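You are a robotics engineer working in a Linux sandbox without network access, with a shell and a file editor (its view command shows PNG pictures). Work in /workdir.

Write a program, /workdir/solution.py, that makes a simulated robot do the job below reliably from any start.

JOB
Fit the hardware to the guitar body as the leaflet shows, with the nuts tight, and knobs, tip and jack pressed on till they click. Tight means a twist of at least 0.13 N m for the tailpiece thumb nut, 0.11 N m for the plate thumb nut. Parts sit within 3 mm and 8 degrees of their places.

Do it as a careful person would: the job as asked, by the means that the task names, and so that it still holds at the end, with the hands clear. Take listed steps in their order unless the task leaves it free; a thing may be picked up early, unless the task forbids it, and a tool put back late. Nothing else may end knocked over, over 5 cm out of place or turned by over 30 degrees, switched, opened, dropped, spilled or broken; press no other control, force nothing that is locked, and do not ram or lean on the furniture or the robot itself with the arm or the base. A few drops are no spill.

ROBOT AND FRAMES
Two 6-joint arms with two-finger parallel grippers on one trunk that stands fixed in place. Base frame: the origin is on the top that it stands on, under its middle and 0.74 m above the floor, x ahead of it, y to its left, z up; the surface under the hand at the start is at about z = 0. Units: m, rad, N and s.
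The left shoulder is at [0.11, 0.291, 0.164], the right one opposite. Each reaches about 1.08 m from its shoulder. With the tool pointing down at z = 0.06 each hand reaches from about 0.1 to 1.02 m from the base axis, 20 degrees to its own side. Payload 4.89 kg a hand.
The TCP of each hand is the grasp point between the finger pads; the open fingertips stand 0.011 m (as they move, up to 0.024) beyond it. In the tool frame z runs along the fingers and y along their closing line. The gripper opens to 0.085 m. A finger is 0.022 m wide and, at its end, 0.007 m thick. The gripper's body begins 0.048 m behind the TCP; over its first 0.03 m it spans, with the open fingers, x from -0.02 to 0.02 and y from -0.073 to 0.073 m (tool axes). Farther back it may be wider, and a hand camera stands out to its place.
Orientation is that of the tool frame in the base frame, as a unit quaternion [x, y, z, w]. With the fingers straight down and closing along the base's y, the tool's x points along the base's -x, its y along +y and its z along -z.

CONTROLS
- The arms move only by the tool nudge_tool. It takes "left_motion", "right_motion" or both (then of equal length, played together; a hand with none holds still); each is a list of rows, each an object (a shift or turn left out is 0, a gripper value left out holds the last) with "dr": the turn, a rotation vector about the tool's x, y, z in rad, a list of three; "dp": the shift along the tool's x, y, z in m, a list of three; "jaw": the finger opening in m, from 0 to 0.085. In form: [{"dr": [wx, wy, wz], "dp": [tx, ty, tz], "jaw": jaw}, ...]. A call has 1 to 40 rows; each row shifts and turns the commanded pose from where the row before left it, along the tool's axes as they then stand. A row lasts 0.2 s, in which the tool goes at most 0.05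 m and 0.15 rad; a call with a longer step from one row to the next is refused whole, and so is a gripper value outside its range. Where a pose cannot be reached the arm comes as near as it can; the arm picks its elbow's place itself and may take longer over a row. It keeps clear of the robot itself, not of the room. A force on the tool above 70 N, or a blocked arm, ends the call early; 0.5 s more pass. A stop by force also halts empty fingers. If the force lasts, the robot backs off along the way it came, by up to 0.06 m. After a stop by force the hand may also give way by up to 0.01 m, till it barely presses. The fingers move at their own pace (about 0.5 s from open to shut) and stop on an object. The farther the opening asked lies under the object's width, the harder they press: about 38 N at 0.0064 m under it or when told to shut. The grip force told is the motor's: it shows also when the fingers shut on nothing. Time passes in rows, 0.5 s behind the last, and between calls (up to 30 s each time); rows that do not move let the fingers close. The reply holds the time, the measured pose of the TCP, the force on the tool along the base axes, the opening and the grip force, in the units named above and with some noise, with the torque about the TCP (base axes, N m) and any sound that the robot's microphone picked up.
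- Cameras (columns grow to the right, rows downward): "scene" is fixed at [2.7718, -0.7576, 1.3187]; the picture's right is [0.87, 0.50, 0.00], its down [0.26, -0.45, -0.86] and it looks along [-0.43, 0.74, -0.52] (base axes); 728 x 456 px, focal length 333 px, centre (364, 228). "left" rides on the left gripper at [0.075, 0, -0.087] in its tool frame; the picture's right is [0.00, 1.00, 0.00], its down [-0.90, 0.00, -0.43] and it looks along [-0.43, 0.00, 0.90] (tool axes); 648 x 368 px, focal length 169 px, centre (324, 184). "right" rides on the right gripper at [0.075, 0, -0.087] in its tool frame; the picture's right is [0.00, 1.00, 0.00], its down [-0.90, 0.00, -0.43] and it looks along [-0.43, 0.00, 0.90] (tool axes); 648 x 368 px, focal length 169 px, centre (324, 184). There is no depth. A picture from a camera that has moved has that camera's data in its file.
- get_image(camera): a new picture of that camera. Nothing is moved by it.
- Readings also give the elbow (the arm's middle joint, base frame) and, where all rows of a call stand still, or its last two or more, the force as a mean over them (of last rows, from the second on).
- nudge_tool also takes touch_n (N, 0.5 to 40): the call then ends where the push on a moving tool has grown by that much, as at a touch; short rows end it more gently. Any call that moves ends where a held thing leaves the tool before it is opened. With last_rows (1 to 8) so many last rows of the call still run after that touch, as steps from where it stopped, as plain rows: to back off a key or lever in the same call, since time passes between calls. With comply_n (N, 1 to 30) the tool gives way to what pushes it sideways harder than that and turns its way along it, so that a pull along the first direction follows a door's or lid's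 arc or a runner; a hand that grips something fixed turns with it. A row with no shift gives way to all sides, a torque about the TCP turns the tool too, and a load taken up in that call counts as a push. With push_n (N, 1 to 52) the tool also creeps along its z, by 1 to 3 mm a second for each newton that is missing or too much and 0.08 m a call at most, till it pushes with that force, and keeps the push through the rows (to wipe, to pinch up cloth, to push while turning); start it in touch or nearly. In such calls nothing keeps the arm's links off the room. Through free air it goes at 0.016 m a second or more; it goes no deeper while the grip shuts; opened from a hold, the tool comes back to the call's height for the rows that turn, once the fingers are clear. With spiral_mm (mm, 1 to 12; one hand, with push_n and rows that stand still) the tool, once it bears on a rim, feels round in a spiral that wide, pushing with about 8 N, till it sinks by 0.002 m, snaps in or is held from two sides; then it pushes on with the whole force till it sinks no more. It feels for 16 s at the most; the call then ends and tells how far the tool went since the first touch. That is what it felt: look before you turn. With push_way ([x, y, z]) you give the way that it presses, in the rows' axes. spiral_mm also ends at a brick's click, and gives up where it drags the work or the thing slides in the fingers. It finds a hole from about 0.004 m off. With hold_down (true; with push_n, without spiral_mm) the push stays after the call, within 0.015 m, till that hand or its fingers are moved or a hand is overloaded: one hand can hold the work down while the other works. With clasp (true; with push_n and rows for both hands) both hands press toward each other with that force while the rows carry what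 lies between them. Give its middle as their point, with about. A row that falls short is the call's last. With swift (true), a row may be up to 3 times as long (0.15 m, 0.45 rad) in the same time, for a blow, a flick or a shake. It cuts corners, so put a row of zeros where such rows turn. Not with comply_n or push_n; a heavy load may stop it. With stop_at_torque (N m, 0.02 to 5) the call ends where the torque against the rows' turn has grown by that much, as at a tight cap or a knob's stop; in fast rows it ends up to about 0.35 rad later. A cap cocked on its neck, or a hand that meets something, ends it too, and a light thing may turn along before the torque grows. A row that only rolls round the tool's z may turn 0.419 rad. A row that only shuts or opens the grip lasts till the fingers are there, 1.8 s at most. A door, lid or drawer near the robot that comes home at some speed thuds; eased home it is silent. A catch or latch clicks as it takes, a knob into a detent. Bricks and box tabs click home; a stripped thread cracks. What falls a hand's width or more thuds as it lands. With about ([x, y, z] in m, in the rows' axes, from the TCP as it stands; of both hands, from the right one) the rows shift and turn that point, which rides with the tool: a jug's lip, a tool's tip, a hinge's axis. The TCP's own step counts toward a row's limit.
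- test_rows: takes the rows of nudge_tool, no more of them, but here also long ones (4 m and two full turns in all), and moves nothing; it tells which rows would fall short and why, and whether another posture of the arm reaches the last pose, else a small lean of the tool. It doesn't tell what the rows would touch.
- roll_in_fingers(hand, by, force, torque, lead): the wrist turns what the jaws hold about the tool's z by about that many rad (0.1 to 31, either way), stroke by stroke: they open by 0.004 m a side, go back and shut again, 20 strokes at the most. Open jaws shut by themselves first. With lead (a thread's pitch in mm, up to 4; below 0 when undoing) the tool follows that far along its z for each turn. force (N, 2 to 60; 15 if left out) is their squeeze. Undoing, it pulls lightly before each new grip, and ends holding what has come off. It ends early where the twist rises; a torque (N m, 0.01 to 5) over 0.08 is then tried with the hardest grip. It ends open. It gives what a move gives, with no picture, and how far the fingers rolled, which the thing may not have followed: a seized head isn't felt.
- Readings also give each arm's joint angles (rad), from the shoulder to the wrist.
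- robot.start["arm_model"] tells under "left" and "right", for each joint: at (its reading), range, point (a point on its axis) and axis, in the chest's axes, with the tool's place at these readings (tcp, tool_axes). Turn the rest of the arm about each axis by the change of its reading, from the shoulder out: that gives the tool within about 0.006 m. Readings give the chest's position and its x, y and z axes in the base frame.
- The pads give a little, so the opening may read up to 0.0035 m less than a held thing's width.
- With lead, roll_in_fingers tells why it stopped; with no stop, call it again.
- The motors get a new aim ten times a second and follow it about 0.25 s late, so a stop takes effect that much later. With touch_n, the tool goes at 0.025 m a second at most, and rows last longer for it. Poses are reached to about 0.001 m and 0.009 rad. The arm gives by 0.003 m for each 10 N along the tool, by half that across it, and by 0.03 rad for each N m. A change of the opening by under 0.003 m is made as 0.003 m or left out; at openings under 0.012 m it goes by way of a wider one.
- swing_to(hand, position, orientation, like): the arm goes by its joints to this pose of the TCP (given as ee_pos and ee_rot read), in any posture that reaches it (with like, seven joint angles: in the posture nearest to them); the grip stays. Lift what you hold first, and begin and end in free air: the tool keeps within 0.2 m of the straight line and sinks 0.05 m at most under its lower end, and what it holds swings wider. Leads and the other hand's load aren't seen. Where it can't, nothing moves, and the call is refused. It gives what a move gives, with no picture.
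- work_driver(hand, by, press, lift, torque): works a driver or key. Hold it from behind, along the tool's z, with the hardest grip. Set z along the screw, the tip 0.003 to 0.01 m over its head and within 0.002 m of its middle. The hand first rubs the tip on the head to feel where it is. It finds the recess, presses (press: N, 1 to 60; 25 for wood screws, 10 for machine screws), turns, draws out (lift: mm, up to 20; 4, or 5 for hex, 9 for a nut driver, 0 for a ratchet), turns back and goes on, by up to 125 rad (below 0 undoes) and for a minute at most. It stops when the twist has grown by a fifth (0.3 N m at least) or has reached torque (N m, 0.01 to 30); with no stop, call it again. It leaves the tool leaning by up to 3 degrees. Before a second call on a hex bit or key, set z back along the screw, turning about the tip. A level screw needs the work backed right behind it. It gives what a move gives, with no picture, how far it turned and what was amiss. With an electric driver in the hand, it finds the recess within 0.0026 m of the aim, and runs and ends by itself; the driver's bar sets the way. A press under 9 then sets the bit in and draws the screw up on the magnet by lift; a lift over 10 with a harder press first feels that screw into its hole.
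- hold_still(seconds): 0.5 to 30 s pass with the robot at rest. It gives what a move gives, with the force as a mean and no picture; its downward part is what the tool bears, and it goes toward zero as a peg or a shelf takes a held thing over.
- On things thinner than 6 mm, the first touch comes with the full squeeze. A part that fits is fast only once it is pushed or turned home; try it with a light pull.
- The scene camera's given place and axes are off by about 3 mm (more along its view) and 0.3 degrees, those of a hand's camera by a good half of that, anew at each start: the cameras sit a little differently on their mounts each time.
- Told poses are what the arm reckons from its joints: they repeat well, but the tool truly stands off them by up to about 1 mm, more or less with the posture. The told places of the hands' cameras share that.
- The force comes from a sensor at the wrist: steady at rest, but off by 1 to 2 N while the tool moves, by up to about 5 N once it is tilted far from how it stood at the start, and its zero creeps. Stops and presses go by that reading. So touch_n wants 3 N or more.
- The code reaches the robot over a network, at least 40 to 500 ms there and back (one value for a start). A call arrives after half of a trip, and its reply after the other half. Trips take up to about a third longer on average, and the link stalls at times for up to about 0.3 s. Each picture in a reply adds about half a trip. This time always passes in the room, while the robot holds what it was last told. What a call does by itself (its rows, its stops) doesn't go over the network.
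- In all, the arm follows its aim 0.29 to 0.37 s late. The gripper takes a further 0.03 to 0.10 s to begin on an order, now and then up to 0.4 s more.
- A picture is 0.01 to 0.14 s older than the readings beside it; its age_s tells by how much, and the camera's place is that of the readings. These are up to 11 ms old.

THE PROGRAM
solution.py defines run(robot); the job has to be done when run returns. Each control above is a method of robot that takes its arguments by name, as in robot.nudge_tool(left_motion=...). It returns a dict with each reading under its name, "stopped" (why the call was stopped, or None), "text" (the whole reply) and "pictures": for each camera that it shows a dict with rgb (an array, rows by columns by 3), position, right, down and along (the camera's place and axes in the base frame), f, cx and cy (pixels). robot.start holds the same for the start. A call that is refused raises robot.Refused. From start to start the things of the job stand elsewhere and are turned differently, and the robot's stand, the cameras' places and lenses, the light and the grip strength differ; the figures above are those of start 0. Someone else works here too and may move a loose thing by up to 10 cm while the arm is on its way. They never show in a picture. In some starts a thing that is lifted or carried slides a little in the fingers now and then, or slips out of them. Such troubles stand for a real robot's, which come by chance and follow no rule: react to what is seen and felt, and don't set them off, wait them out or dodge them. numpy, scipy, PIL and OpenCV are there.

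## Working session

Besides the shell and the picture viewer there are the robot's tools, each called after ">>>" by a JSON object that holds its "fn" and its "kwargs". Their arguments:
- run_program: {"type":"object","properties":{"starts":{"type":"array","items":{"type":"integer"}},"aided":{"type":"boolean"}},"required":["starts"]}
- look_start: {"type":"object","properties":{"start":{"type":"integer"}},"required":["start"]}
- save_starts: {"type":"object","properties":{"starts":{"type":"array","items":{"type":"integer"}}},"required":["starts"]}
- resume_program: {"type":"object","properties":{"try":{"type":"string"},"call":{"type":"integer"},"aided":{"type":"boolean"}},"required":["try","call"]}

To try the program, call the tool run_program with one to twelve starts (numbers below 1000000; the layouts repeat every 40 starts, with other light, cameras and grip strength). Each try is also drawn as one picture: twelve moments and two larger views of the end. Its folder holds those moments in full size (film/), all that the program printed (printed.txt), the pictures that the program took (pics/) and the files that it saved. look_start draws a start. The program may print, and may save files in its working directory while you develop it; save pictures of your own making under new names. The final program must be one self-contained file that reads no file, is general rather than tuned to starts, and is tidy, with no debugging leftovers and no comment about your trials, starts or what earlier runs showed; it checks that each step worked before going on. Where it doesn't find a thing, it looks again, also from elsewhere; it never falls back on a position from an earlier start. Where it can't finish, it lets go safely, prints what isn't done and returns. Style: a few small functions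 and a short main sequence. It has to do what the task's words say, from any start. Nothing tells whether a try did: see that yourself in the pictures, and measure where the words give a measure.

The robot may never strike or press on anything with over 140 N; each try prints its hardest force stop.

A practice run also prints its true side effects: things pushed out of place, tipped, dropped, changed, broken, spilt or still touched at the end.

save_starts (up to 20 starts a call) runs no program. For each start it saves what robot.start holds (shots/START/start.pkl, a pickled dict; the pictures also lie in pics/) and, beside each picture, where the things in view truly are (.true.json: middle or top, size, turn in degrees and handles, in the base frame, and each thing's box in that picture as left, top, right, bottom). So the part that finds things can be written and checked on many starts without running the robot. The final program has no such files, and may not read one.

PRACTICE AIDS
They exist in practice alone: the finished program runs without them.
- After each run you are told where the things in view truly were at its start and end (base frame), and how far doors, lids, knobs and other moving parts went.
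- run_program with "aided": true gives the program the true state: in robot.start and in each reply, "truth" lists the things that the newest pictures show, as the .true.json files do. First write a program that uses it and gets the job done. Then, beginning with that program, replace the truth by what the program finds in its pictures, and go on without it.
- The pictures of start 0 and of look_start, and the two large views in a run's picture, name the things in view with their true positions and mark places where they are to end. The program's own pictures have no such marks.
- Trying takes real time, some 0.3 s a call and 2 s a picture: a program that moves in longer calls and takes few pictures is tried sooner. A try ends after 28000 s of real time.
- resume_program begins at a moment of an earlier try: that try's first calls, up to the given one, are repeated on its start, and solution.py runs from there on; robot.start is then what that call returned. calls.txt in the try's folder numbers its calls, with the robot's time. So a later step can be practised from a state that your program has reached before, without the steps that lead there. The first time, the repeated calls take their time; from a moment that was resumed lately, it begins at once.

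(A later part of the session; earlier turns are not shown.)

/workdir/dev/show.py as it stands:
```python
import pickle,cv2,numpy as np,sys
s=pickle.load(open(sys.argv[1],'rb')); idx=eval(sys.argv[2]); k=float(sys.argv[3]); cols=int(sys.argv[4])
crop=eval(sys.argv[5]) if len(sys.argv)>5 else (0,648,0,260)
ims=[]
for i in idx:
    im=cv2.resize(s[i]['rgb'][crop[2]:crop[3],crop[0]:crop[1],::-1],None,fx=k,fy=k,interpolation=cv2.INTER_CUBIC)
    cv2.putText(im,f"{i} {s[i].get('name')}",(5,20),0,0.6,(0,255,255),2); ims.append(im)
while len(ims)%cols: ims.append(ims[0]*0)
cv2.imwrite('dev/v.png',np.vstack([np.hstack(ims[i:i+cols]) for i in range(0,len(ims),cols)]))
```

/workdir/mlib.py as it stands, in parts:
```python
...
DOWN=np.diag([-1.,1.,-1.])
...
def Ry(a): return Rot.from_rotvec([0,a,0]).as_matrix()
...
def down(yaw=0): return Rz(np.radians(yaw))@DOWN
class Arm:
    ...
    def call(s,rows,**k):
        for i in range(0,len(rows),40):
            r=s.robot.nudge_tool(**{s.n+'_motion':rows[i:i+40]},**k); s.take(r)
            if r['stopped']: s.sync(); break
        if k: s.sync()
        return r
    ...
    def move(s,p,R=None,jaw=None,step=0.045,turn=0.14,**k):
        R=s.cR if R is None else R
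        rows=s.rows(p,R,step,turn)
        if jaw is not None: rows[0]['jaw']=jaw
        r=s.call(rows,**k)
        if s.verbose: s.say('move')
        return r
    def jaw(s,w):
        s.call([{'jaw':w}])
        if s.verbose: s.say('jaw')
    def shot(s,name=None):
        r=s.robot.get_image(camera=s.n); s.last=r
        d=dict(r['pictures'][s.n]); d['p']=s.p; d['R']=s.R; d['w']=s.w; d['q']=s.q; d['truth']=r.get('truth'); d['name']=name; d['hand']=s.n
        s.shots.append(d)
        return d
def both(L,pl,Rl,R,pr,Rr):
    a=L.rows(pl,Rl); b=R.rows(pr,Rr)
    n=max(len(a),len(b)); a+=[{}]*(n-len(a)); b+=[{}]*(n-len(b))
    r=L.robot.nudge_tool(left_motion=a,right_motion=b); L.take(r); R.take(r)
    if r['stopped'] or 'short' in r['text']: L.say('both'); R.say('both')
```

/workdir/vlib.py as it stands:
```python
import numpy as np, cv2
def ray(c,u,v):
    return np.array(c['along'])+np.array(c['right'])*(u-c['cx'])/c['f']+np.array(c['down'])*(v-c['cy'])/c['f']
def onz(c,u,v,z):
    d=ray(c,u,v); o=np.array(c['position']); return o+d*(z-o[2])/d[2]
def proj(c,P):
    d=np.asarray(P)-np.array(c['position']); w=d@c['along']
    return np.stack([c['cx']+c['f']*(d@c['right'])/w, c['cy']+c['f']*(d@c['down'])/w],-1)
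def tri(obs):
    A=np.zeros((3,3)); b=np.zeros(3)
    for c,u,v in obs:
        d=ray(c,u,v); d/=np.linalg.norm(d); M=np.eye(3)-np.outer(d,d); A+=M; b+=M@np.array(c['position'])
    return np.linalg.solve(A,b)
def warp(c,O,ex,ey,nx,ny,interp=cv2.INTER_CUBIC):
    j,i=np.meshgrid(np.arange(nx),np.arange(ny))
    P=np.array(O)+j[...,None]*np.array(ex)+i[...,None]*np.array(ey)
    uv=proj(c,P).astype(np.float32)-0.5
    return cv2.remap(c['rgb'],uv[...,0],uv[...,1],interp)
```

>>> {"fn": "run_program", "kwargs": {"starts": [0], "aided": true}}

```text
start 0: the program ran to its end; ended at 41 s after 32 calls; force stops 0; side effects: none; picture: runs/011_start0/film.png
truly, at the start (base frame, m): bare guitar body middle [0.562, 0.27, 0.034], turned 90.0 degrees; cream pickup middle [0.733, -0.029, 0.023], turned 180.0 degrees; pickup ring middle [0.535, -0.037, 0.013], turned 179.0 degrees; black pickup middle [0.623, -0.038, 0.023], turned 179.0 degrees; pickup ring middle [0.449, -0.035, 0.013], turned 179.0 degrees; guitar bridge middle [0.718, -0.131, 0.016], turned -102.0 degrees; tailpiece middle [0.529, -0.118, 0.016], turned -84.0 degrees; control plate middle [0.57, 0.558, 0.024], turned -180.0 degrees; tailpiece thumb nut middle [0.704, 0.591, 0.015], turned 14.0 degrees; tailpiece thumb nut middle [0.725, 0.633, 0.015], turned 3.0 degrees; barrel jack middle [0.444, 0.713, 0.02], turned 175.0 degrees; plate thumb nut middle [0.597, 0.622, 0.014], turned 90.0 degrees; plate thumb nut middle [0.563, 0.696, 0.014], turned -145.0 degrees; guitar knob middle [0.558, 0.607, 0.018], turned 62.0 degrees; guitar knob middle [0.641, 0.64, 0.018], turned 74.0 degrees; guitar knob middle [0.496, 0.634, 0.018], turned -9.0 degrees
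truly, at the end (base frame, m): bare guitar body middle [0.562, 0.27, 0.034], turned 90.0 degrees; cream pickup middle [0.733, -0.029, 0.023], turned 180.0 degrees; pickup ring middle [0.535, -0.037, 0.013], turned 179.0 degrees; black pickup middle [0.623, -0.038, 0.023], turned 179.0 degrees; pickup ring middle [0.449, -0.035, 0.013], turned 179.0 degrees; guitar bridge middle [0.718, -0.131, 0.016], turned -102.0 degrees; tailpiece middle [0.529, -0.118, 0.016], turned -84.0 degrees; control plate middle [0.57, 0.558, 0.024], turned -180.0 degrees; tailpiece thumb nut middle [0.704, 0.591, 0.015], turned 14.0 degrees; tailpiece thumb nut middle [0.725, 0.633, 0.015], turned 3.0 degrees; barrel jack middle [0.444, 0.713, 0.02], turned 175.0 degrees; plate thumb nut middle [0.597, 0.622, 0.014], turned 90.0 degrees; plate thumb nut middle [0.563, 0.696, 0.014], turned -145.0 degrees; guitar knob middle [0.558, 0.607, 0.018], turned 62.0 degrees; guitar knob middle [0.641, 0.64, 0.018], turned 74.0 degrees; guitar knob middle [0.496, 0.634, 0.018], turned -9.0 degrees
[0.1644 0.06   0.2989] [-23.5 -23.1  87.9] f [ 1.5 -0.3 -0.8] tq [0.06 0.23 0.01] w 0.0853 g 0.0 t 12.6  
[1.232, -0.361, 0.0, 2.115, 1.946, 2.056, 2.758]
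move l [0.1914 0.0606 0.2502] [-23.2 -23.   87.8] f [ 0.9  0.1 -0.1] tq [-0.01  0.18 -0.02] w 0.0853 g 0.0 t 16.0  
jaw l [0.1913 0.0605 0.2507] [-23.4 -23.1  87.6] f [ 2.  -0.3  1.1] tq [ 0.06  0.12 -0.17] w 0.0032 g 33.2 t 18.0  
move l [0.1917 0.0605 0.2531] [-23.4 -22.9  87.8] f [ 0.8 -0.3 -2.5] tq [ 0.01  0.11 -0.04] w 0.0028 g 33.4 t 19.4  
up l [0.1918 0.0604 0.2531] [-23.4 -22.9  87.8] f [ 0.9  0.  -2.4] tq [-0.01  0.12 -0.06] w 0.0028 g 33.9 t 20.6  
move l [0.1918 0.0602 0.2558] [-23.4 -22.6  88. ] f [ 0.4 -0.8 -2.6] tq [0.02 0.12 0.  ] w 0.0028 g 33.0 t 21.6  
up l [0.1917 0.0602 0.2557] [-23.4 -22.7  88. ] f [ 0.5 -1.  -2.6] tq [-0.03  0.12 -0.02] w 0.0028 g 33.7 t 22.9  
move l [0.1919 0.0603 0.2594] [-23.5 -22.4  88. ] f [ 1.  -0.9 -3.4] tq [-0.23  0.28  0.01] w 0.0032 g 33.7 t 23.9  
up l [0.1919 0.0602 0.2594] [-23.6 -22.4  88. ] f [ 0.9 -0.5 -3.5] tq [-0.27  0.27 -0.02] w 0.0032 g 33.0 t 25.1  
move l [0.1917 0.0601 0.2627] [-23.6 -22.6  88. ] f [ 0.7 -0.6 -4.1] tq [-0.23  0.2   0.03] w 0.0032 g 34.2 t 26.2  
up l [0.1913 0.0603 0.2627] [-23.  -23.   87.9] f [ 0.7 -0.6 -3.9] tq [-0.29  0.23  0.01] w 0.0032 g 34.0 t 27.4  
move l [0.1913 0.0599 0.2658] [-23.  -23.   87.9] f [ 0.9 -0.4 -4.1] tq [-0.3   0.25 -0.02] w 0.0032 g 33.6 t 28.4  
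up l [0.1914 0.0599 0.2658] [-23.  -23.   87.9] f [ 0.8 -0.2 -4. ] tq [-0.32  0.25 -0.03] w 0.0032 g 33.3 t 29.7  
move l [ 0.1921 -0.0906  0.2653] [-23.  -23.   87.9] f [ 0.7 -0.1 -3.1] tq [-0.34  0.29 -0.03] w 0.0032 g 33.3 t 32.7  ['left hand out of reach, approached as far as the arm can: row 9 (row 9: the arm would meet the other arm; short by 0.019 m and 0.0 rad)']
[1.279, 0.056, 0.0, 1.848, 2.063, 2.058, 2.81]
move l [ 0.1921 -0.0908  0.2508] [-23.1 -23.6  87.9] f [0.1 0.1 1.1] tq [0.13 0.13 0.23] w 0.0032 g 33.2 t 34.7  
jaw l [ 0.1925 -0.0906  0.2498] [-23.  -23.3  88. ] f [0.2 0.1 0. ] tq [-0.01  0.08 -0.02] w 0.0601 g 0.1 t 36.1  
move l [ 0.1844 -0.0902  0.2626] [-23.  -23.3  88. ] f [ 1.  -0.4 -0.9] tq [ 0.06  0.15 -0.03] w 0.0601 g 0.0 t 37.1  ['left hand out of reach, approached as far as the arm can: row 1 (row 1: the arm would meet the other arm; short by 0.015 m and 0.0 rad)']
move l [0.443  0.039  0.3618] [-0.1  0.3 -0.3] f [-0.3  0.6 -0.6] tq [-0.09 -0.05 -0.01] w 0.0601 g 0.1 t 40.7  
a []
a []
b []
c []
d []
e []
f []
g []
h []
i []
```

```bash
cd /workdir; python3 dev/show.py $(ls -d runs/* | tail -1)/shots.pkl "range(0,9)" 1 3 "(0,648,0,368)"
```

```text
(no output)
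```

View /workdir/dev/v.png

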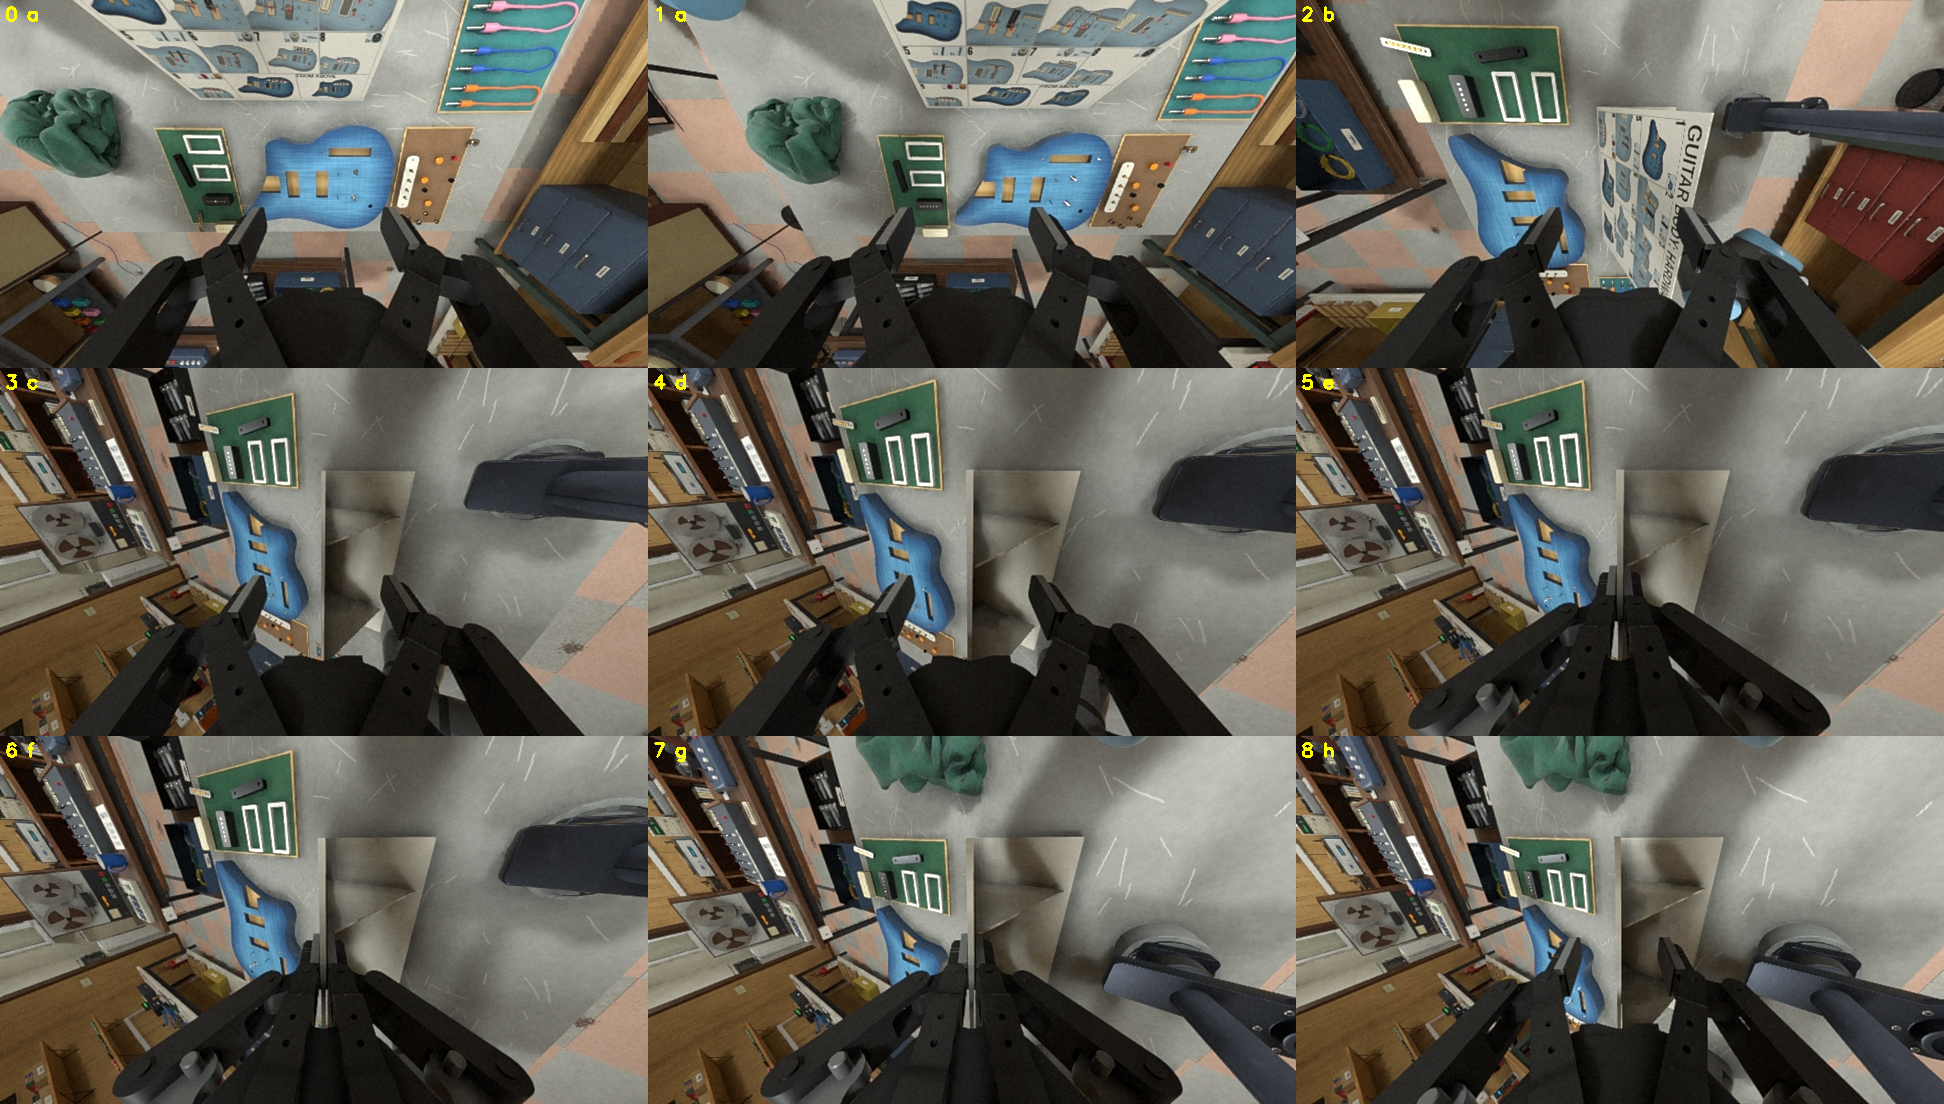

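```bash
cd /workdir
cat > dev/mosaic.py <<'E'
import sys; sys.path.insert(0,'/workdir')
from vlib import *
import pickle
def mosaic(s,z=0.018,res=0.001,x0=0.33,x1=0.86,y0=-0.36,y1=0.92):
    X,Y=np.meshgrid(np.arange(x0,x1,res),np.arange(y0,y1,res),indexing='ij'); P=np.stack([X,Y,X*0+z],-1)
    out=np.zeros(X.shape+(3,),np.uint8); best=np.full(X.shape,9.)
    for c in s:
        uv=proj(c,P).astype(np.float32)-0.5
        d=np.hypot(X-c['position'][0],Y-c['position'][1]); d[(uv[...,1]<0)|(uv[...,1]>205)|(uv[...,0]<0)|(uv[...,0]>647)]=10
        m=d<best; out[m]=cv2.remap(c['rgb'],uv[...,0],uv[...,1],cv2.INTER_CUBIC)[m]; best[m]=d[m]
    return out
if __name__=='__main__':
    ims=[mosaic([c for c in pickle.load(open(f+'/shots.pkl','rb')) if c['name']=='survey'],res=0.0008) for f in sys.argv[1:]]
    cv2.imwrite('dev/v.png',np.vstack(ims)[:,:,::-1])
E
python3 dev/mosaic.py runs/010_start1 runs/010_start5 runs/010_start10
```

```text
(no output)
```

View /workdir/dev/v.png

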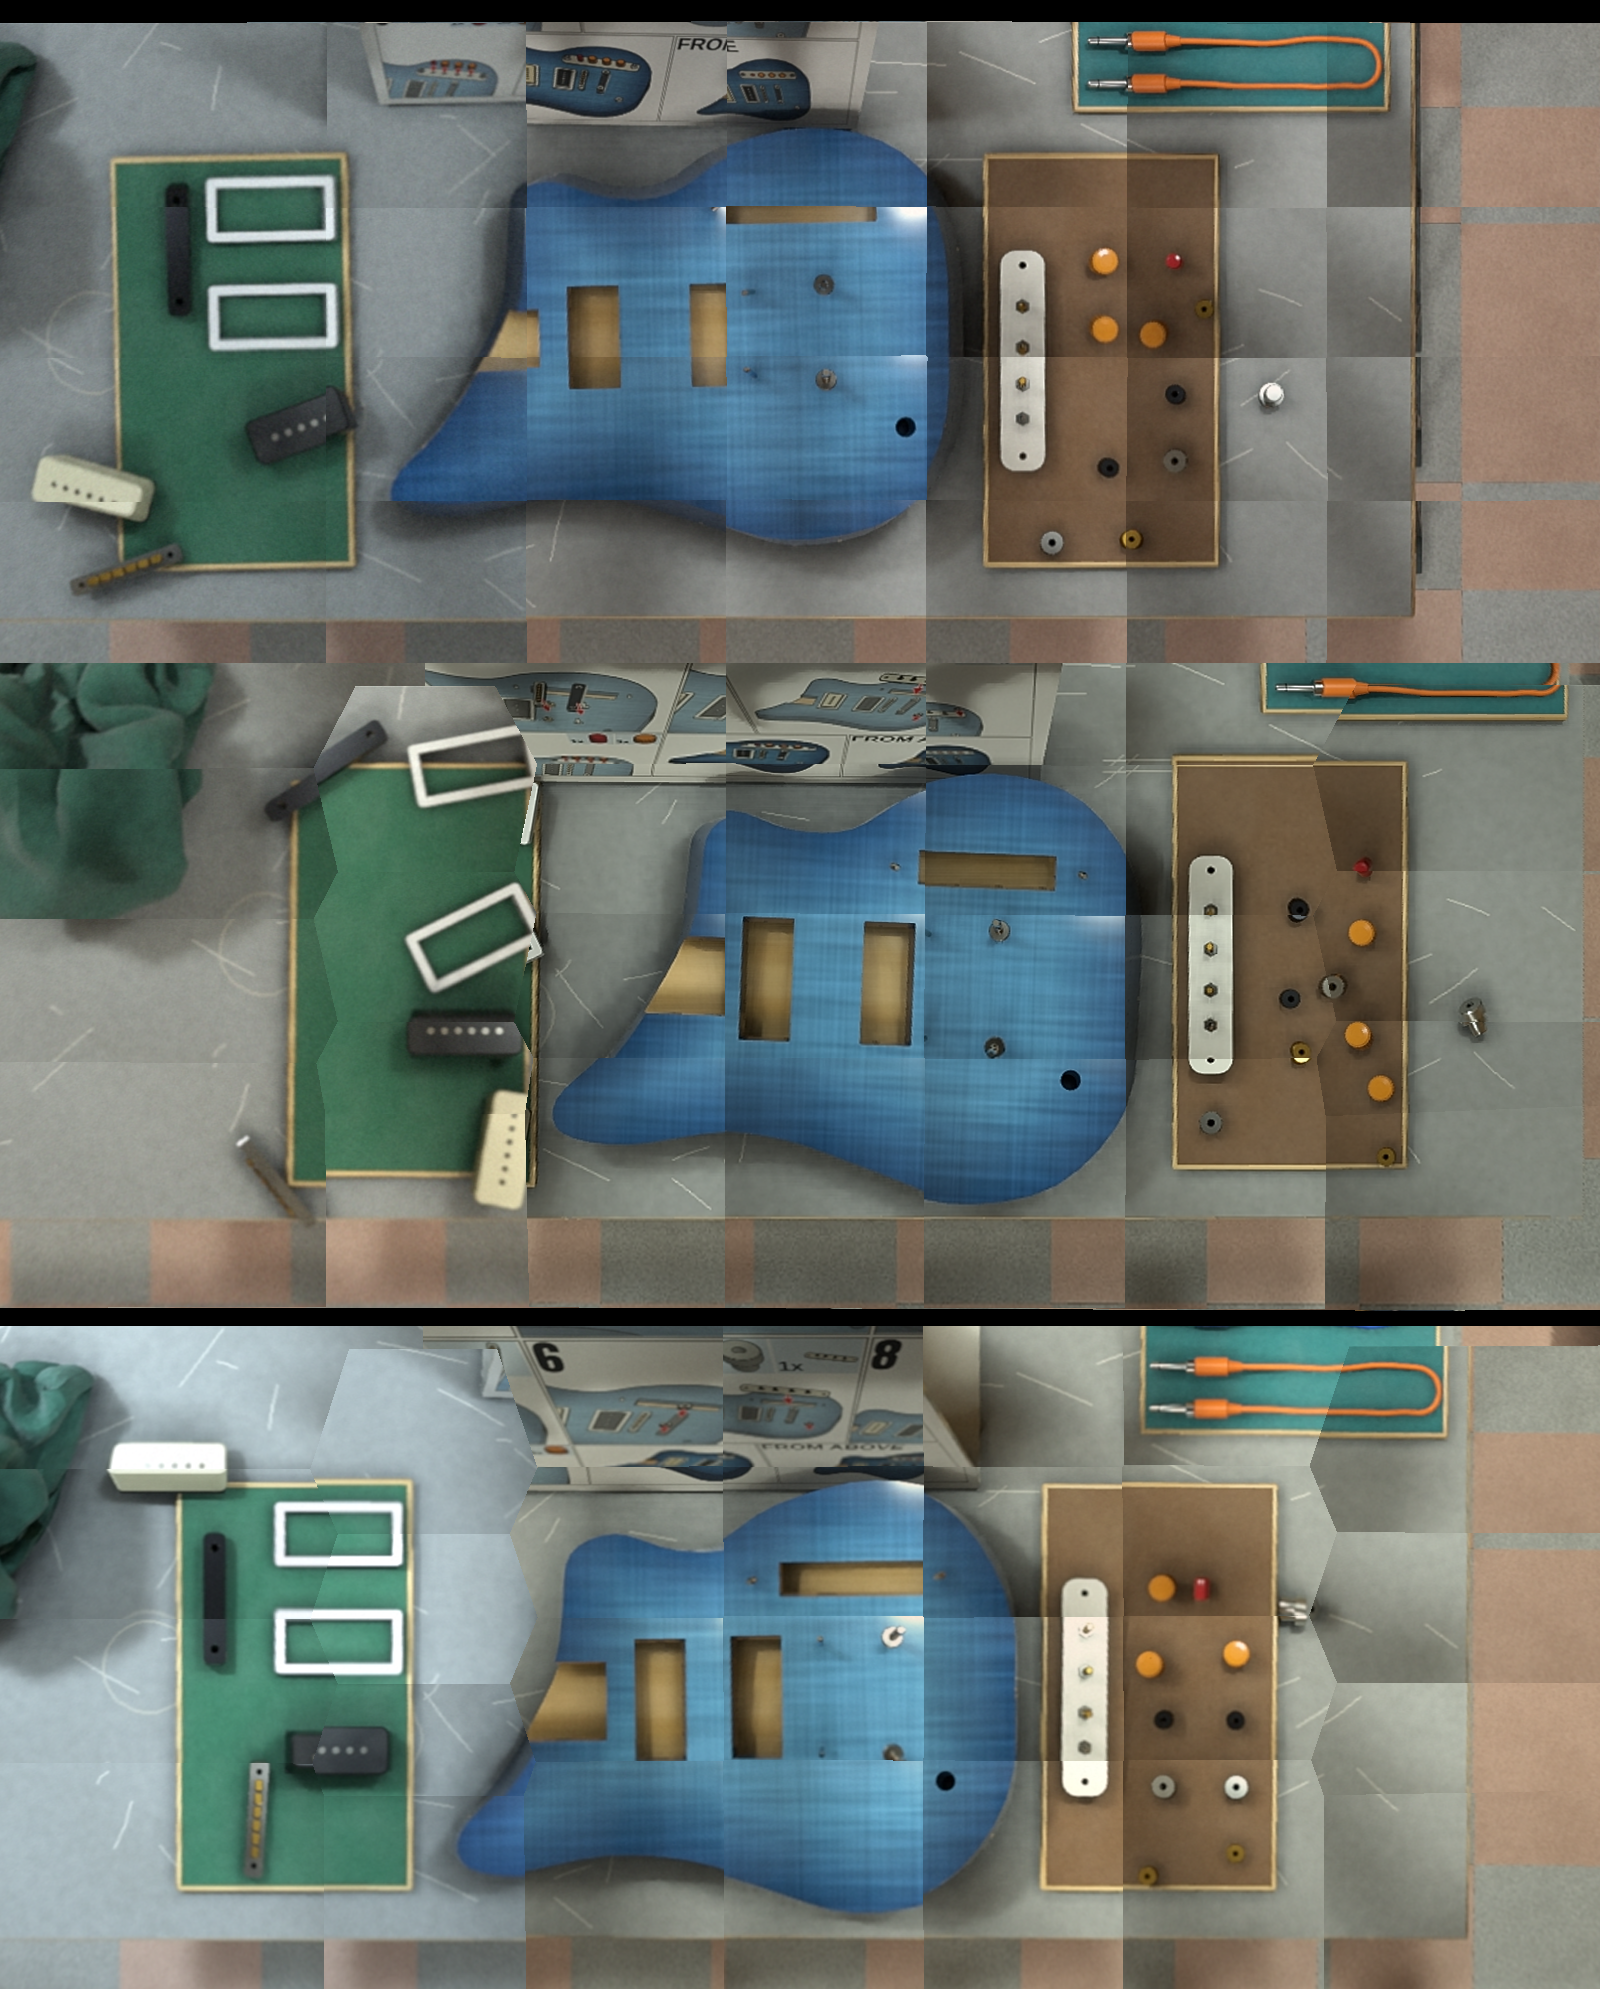

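```bash
cd /workdir
python3 - <<'E'
from vlib import *
import pickle
s=pickle.load(open('runs/007_start0/shots.pkl','rb'))
# height of the top by triangulating a cavity corner
print(tri([(s[4],(597*1944/1926)/1.5,(866*1944/1926-780)/1.5),(s[5],(1336*1944/1926-972)/1.5,(869*1944/1926-780)/1.5),(s[3],(1745*1944/1926-972)/1.5,(526*1944/1926-390)/1.5)]))
ims=[]
for i in (5,7):
    im=warp(s[i],[0.43,0.15,0.045],[0,0.00025,0],[0.00025,0,0],1360,1080 if i==5 else 400)
    for k in range(0,1360,40): cv2.line(im,(k,0),(k,8),(255,255,0),1)
    for k in range(0,1080,40): cv2.line(im,(0,k),(8,k),(255,255,0),1)
    ims.append(im)
cv2.imwrite('dev/v.png',np.vstack(ims)[:,:,::-1])
E
```

```text
[0.51746723 0.27536972 0.04026726]
```

View /workdir/dev/v.png

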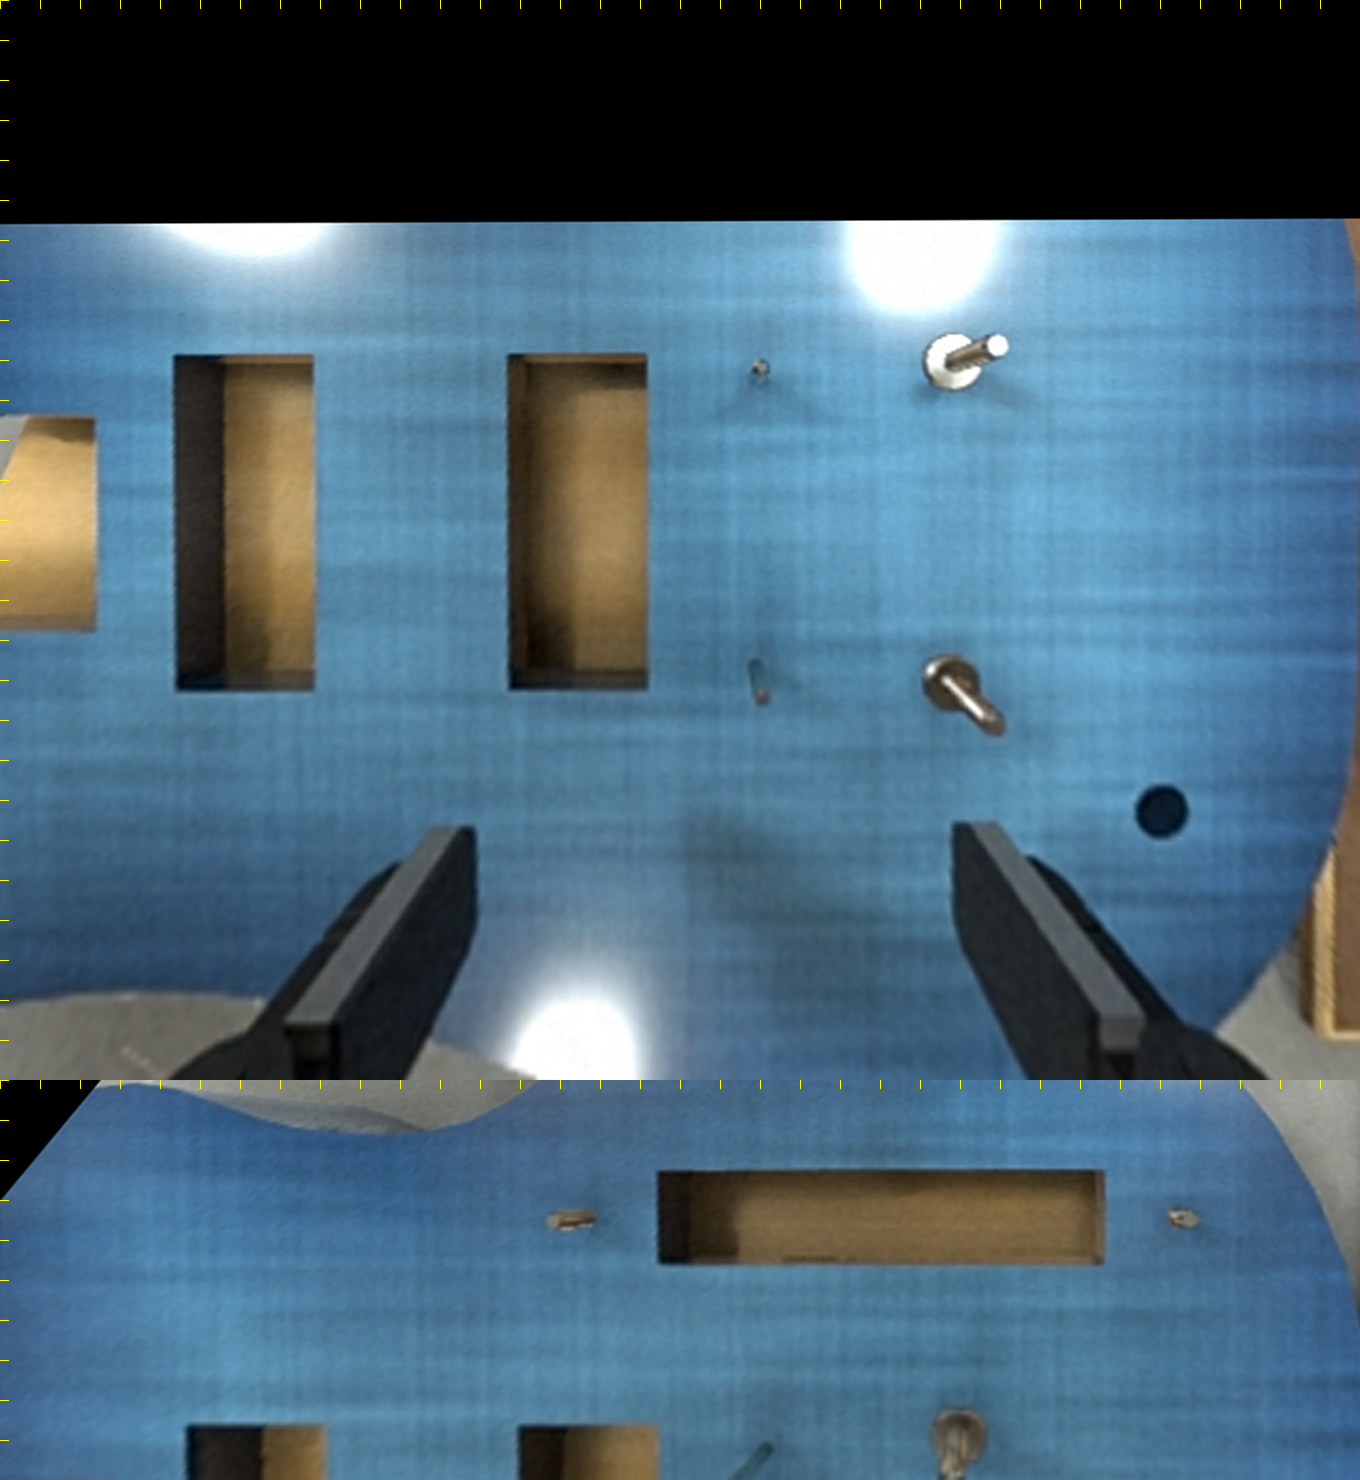

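```bash
cd /workdir; cat > solution.py <<'E'
import sys; sys.path.insert(0,'/workdir')
from mlib import *
def run(robot):
    L=Arm(robot,'left'); R=Arm(robot,'right'); L.verbose=False
    both(L,[L.p[0],L.p[1],0.38],DOWN,R,[0.5,-0.4,0.36],DOWN)
    L.move([0.42,0.22,0.40],Ry(0.3)@DOWN); c=L.shot('over')
    b=np.array([t for t in c['truth'] if t['name']=='bare guitar body'][0]['centre']); b[2]=0
    def view(dx,dy,z,yaw,tilt=0):
        Q=down(yaw)@Ry(np.radians(tilt))
        L.move(b+[dx,dy,z],Q); L.call([{}]); L.shot('body')
    L.move(b+[0,0,0.3],DOWN)
    for yaw in (0,-80,0,80,160):
        view(-0.01,0.03,0.14,yaw)
    for a in ((0,-0.05,0.11,90),(0,0.06,0.09,90),(-0.08,0.09,0.09,90),(0.03,0.12,0.09,90),(0.0,0.0,0.2,45),(0.03,0.1,0.09,0),(-0.06,0.1,0.08,0),(-0.06,0.01,0.08,0),(-0.06,0.16,0.08,0),(0.04,0.04,0.08,0),(0.04,-0.06,0.1,0),(0.0,0.04,0.13,0,25),(0.0,0.04,0.13,0,-20),(0.0,0.05,0.09,-90),(0.0,-0.03,0.09,-90)):
        view(*a)
    for w in (0.06,0.04,0.025,0.015,0.0):
        L.jaw(w); L.shot('jaw')
    pickle.dump(L.shots+R.shots,open('shots.pkl','wb'))
E
```

```text
(no output)
```

>>> {"fn": "run_program", "kwargs": {"starts": [24,33,32], "aided": true}}

```text
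start 24: the program ran to its end; ended at 85 s after 74 calls; force stops 0; side effects: none; picture: runs/012_start24/film.png
truly, at the start (base frame, m): bare guitar body middle [0.618, 0.17, 0.034], turned 90.0 degrees; cream pickup middle [0.777, -0.139, 0.023], turned -24.0 degrees; pickup ring middle [0.584, -0.139, 0.013], turned 180.0 degrees; black pickup middle [0.672, -0.139, 0.023], turned 180.0 degrees; pickup ring middle [0.371, -0.136, 0.004], turned 79.0 degrees; guitar bridge middle [0.744, -0.247, 0.016], turned 150.0 degrees; tailpiece middle [0.466, -0.224, 0.016], turned 96.0 degrees; control plate middle [0.62, 0.458, 0.024], turned 180.0 degrees; tailpiece thumb nut middle [0.714, 0.524, 0.015], turned 39.0 degrees; tailpiece thumb nut middle [0.675, 0.512, 0.015], turned 88.0 degrees; barrel jack middle [0.467, 0.59, 0.02], turned 2.0 degrees; plate thumb nut middle [0.641, 0.542, 0.014], turned -22.0 degrees; guitar knob middle [0.594, 0.522, 0.018], turned 90.0 degrees; guitar knob middle [0.594, 0.58, 0.018], turned 90.0 degrees; guitar knob middle [0.543, 0.548, 0.018], turned 39.0 degrees; green parts board middle [0.62, -0.175, 0.005], turned 90.0 degrees
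truly, at the end (base frame, m): bare guitar body middle [0.618, 0.17, 0.034], turned 90.0 degrees; cream pickup middle [0.777, -0.139, 0.023], turned -24.0 degrees; pickup ring middle [0.584, -0.139, 0.013], turned 180.0 degrees; black pickup middle [0.672, -0.139, 0.023], turned 180.0 degrees; pickup ring middle [0.371, -0.136, 0.004], turned 79.0 degrees; guitar bridge middle [0.744, -0.247, 0.016], turned 150.0 degrees; tailpiece middle [0.466, -0.224, 0.016], turned 96.0 degrees; control plate middle [0.62, 0.458, 0.024], turned 180.0 degrees; tailpiece thumb nut middle [0.675, 0.512, 0.015], turned 88.0 degrees; guitar leaflet middle [0.294, 0.17, 0.133], turned 96.0 degrees; green band t-shirt middle [0.461, -0.444, 0.046], its own corners (two of the hem, then the upper outer ends) [[0.363, -0.401, 0.002], [0.395, -0.42, 0.001], [0.365, -0.484, 0.03], [0.365, -0.469, 0.004]], the middle of its top edge [0.52, -0.465, 0.079], 13% lying open; green parts board middle [0.62, -0.175, 0.005], turned 90.0 degrees; brown parts board middle [0.62, 0.52, 0.005], turned 90.0 degrees

start 33: the program ran to its end; ended at 74 s after 74 calls; force stops 0; side effects: none; picture: runs/012_start33/film.png
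truly, at the start (base frame, m): bare guitar body middle [0.568, 0.171, 0.034], turned 93.0 degrees; cream pickup middle [0.666, -0.255, 0.023], turned 35.0 degrees; pickup ring middle [0.534, -0.139, 0.013], turned -180.0 degrees; black pickup middle [0.622, -0.139, 0.023], turned 180.0 degrees; pickup ring middle [0.448, -0.139, 0.013], turned 180.0 degrees; guitar bridge middle [0.547, -0.259, 0.016], turned -115.0 degrees; tailpiece middle [0.758, -0.205, 0.009], turned 94.0 degrees; control plate middle [0.57, 0.458, 0.024], turned 180.0 degrees; bridge collar middle [0.698, 0.476, 0.013], turned -83.0 degrees; bridge collar middle [0.683, 0.511, 0.013], turned 169.0 degrees; tailpiece thumb nut middle [0.65, 0.522, 0.015], turned 90.0 degrees; tailpiece thumb nut middle [0.646, 0.592, 0.015], turned -108.0 degrees; barrel jack middle [0.532, 0.609, 0.02], turned 16.0 degrees; plate thumb nut middle [0.682, 0.605, 0.014], turned 85.0 degrees; plate thumb nut middle [0.565, 0.565, 0.014], turned -73.0 degrees; guitar knob middle [0.544, 0.522, 0.018], turned 90.0 degrees
truly, at the end (base frame, m): bare guitar body middle [0.568, 0.171, 0.034], turned 93.0 degrees; cream pickup middle [0.666, -0.255, 0.023], turned 35.0 degrees; pickup ring middle [0.534, -0.139, 0.013], turned -180.0 degrees; black pickup middle [0.622, -0.139, 0.023], turned 180.0 degrees; pickup ring middle [0.448, -0.139, 0.013], turned 180.0 degrees; guitar bridge middle [0.547, -0.259, 0.016], turned -115.0 degrees; tailpiece middle [0.758, -0.205, 0.009], turned 94.0 degrees; control plate middle [0.57, 0.458, 0.024], turned 180.0 degrees; brown mailer right front ear middle [0.535, 0.198, -0.178], turned to -0.0 degrees (shut 90.0, open 0.0); brown mailer front wall middle [0.536,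 0.07, -0.178], turned to 0.0 degrees (shut 90.0, open 0.0); guitar leaflet middle [0.267, 0.225, 0.133], turned 93.0 degrees; brown mailer middle [0.44, 0.07, -0.178], turned 90.0 degrees; green parts board middle [0.57, -0.175, 0.005], turned 90.0 degrees; green band t-shirt middle [0.411, -0.444, 0.046], its own corners (two of the hem, then the upper outer ends) [[0.313, -0.401, 0.002], [0.345, -0.42, 0.001], [0.315, -0.484, 0.03], [0.315, -0.469, 0.004]], the middle of its top edge [0.47, -0.465, 0.079], 13% lying open; brown mailer left front ear middle [0.535, -0.058, -0.178], turned to -0.0 degrees (shut 90.0, open 0.0); brown parts board middle [0.57, 0.52, 0.005], turned 90.0 degrees
truly, parts that move: brown mailer right front ear turns from 90 (shut) to 0 (open) degrees: -0 at the start, -0 to -0 on the way, -0 at the end; brown mailer front wall turns from 90 (shut) to 0 (open) degrees: 0 at the start, 0 to 0 on the way, 0 at the end; brown mailer left front ear turns from 90 (shut) to 0 (open) degrees: -0 at the start, -0 to -0 on the way, -0 at the end

start 32: the program ran to its end; ended at 83 s after 74 calls; force stops 0; side effects: none; picture: runs/012_start32/film.png
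truly, at the start (base frame, m): bare guitar body middle [0.618, 0.22, 0.034], turned 90.0 degrees; cream pickup middle [0.616, -0.224, 0.023], turned -37.0 degrees; pickup ring middle [0.589, -0.104, 0.013], turned 176.0 degrees; black pickup middle [0.677, -0.11, 0.023], turned 176.0 degrees; pickup ring middle [0.425, -0.084, 0.009], turned 156.0 degrees; guitar bridge middle [0.719, -0.209, 0.016], turned -132.0 degrees; tailpiece middle [0.514, -0.213, 0.016], turned -169.0 degrees; control plate middle [0.62, 0.508, 0.024], turned -180.0 degrees; tailpiece thumb nut middle [0.701, 0.647, 0.015], turned 1.0 degrees; tailpiece thumb nut middle [0.577, 0.551, 0.015], turned -75.0 degrees; guitar knob middle [0.738, 0.653, 0.018], turned -141.0 degrees; guitar knob middle [0.541, 0.572, 0.018], turned 90.0 degrees; green parts board middle [0.623, -0.142, 0.005], turned 86.0 degrees; green band t-shirt middle [0.461, -0.394, 0.046], its own corners (two of the hem, then the upper outer ends) [[0.363, -0.351, 0.002], [0.395, -0.37, 0.001], [0.365, -0.434, 0.03], [0.365, -0.419, 0.004]], the middle of its top edge [0.52, -0.415, 0.079], 13% lying open; guitar leaflet middle [0.288, 0.261, 0.133], turned 95.0 degrees; blue jack plug middle [0.324, 0.596, 0.016], turned 178.0 degrees
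truly, at the end (base frame, m): bare guitar body middle [0.618, 0.22, 0.034], turned 90.0 degrees; cream pickup middle [0.616, -0.224, 0.023], turned -37.0 degrees; pickup ring middle [0.589, -0.104, 0.013], turned 176.0 degrees; black pickup middle [0.677, -0.11, 0.023], turned 176.0 degrees; pickup ring middle [0.425, -0.084, 0.009], turned 156.0 degrees; guitar bridge middle [0.719, -0.209, 0.016], turned -132.0 degrees; tailpiece middle [0.514, -0.213, 0.016], turned -169.0 degrees; control plate middle [0.62, 0.508, 0.024], turned -180.0 degrees; green band t-shirt middle [0.461, -0.394, 0.046], its own corners (two of the hem, then the upper outer ends) [[0.363, -0.351, 0.002], [0.395, -0.37, 0.001], [0.365, -0.434, 0.03], [0.365, -0.419, 0.004]], the middle of its top edge [0.52, -0.415, 0.079], 13% lying open; guitar leaflet middle [0.288, 0.261, 0.133], turned 95.0 degrees; green parts board middle [0.623, -0.142, 0.005], turned 86.0 degrees; brown parts board middle [0.62, 0.57, 0.005], turned 90.0 degrees
```

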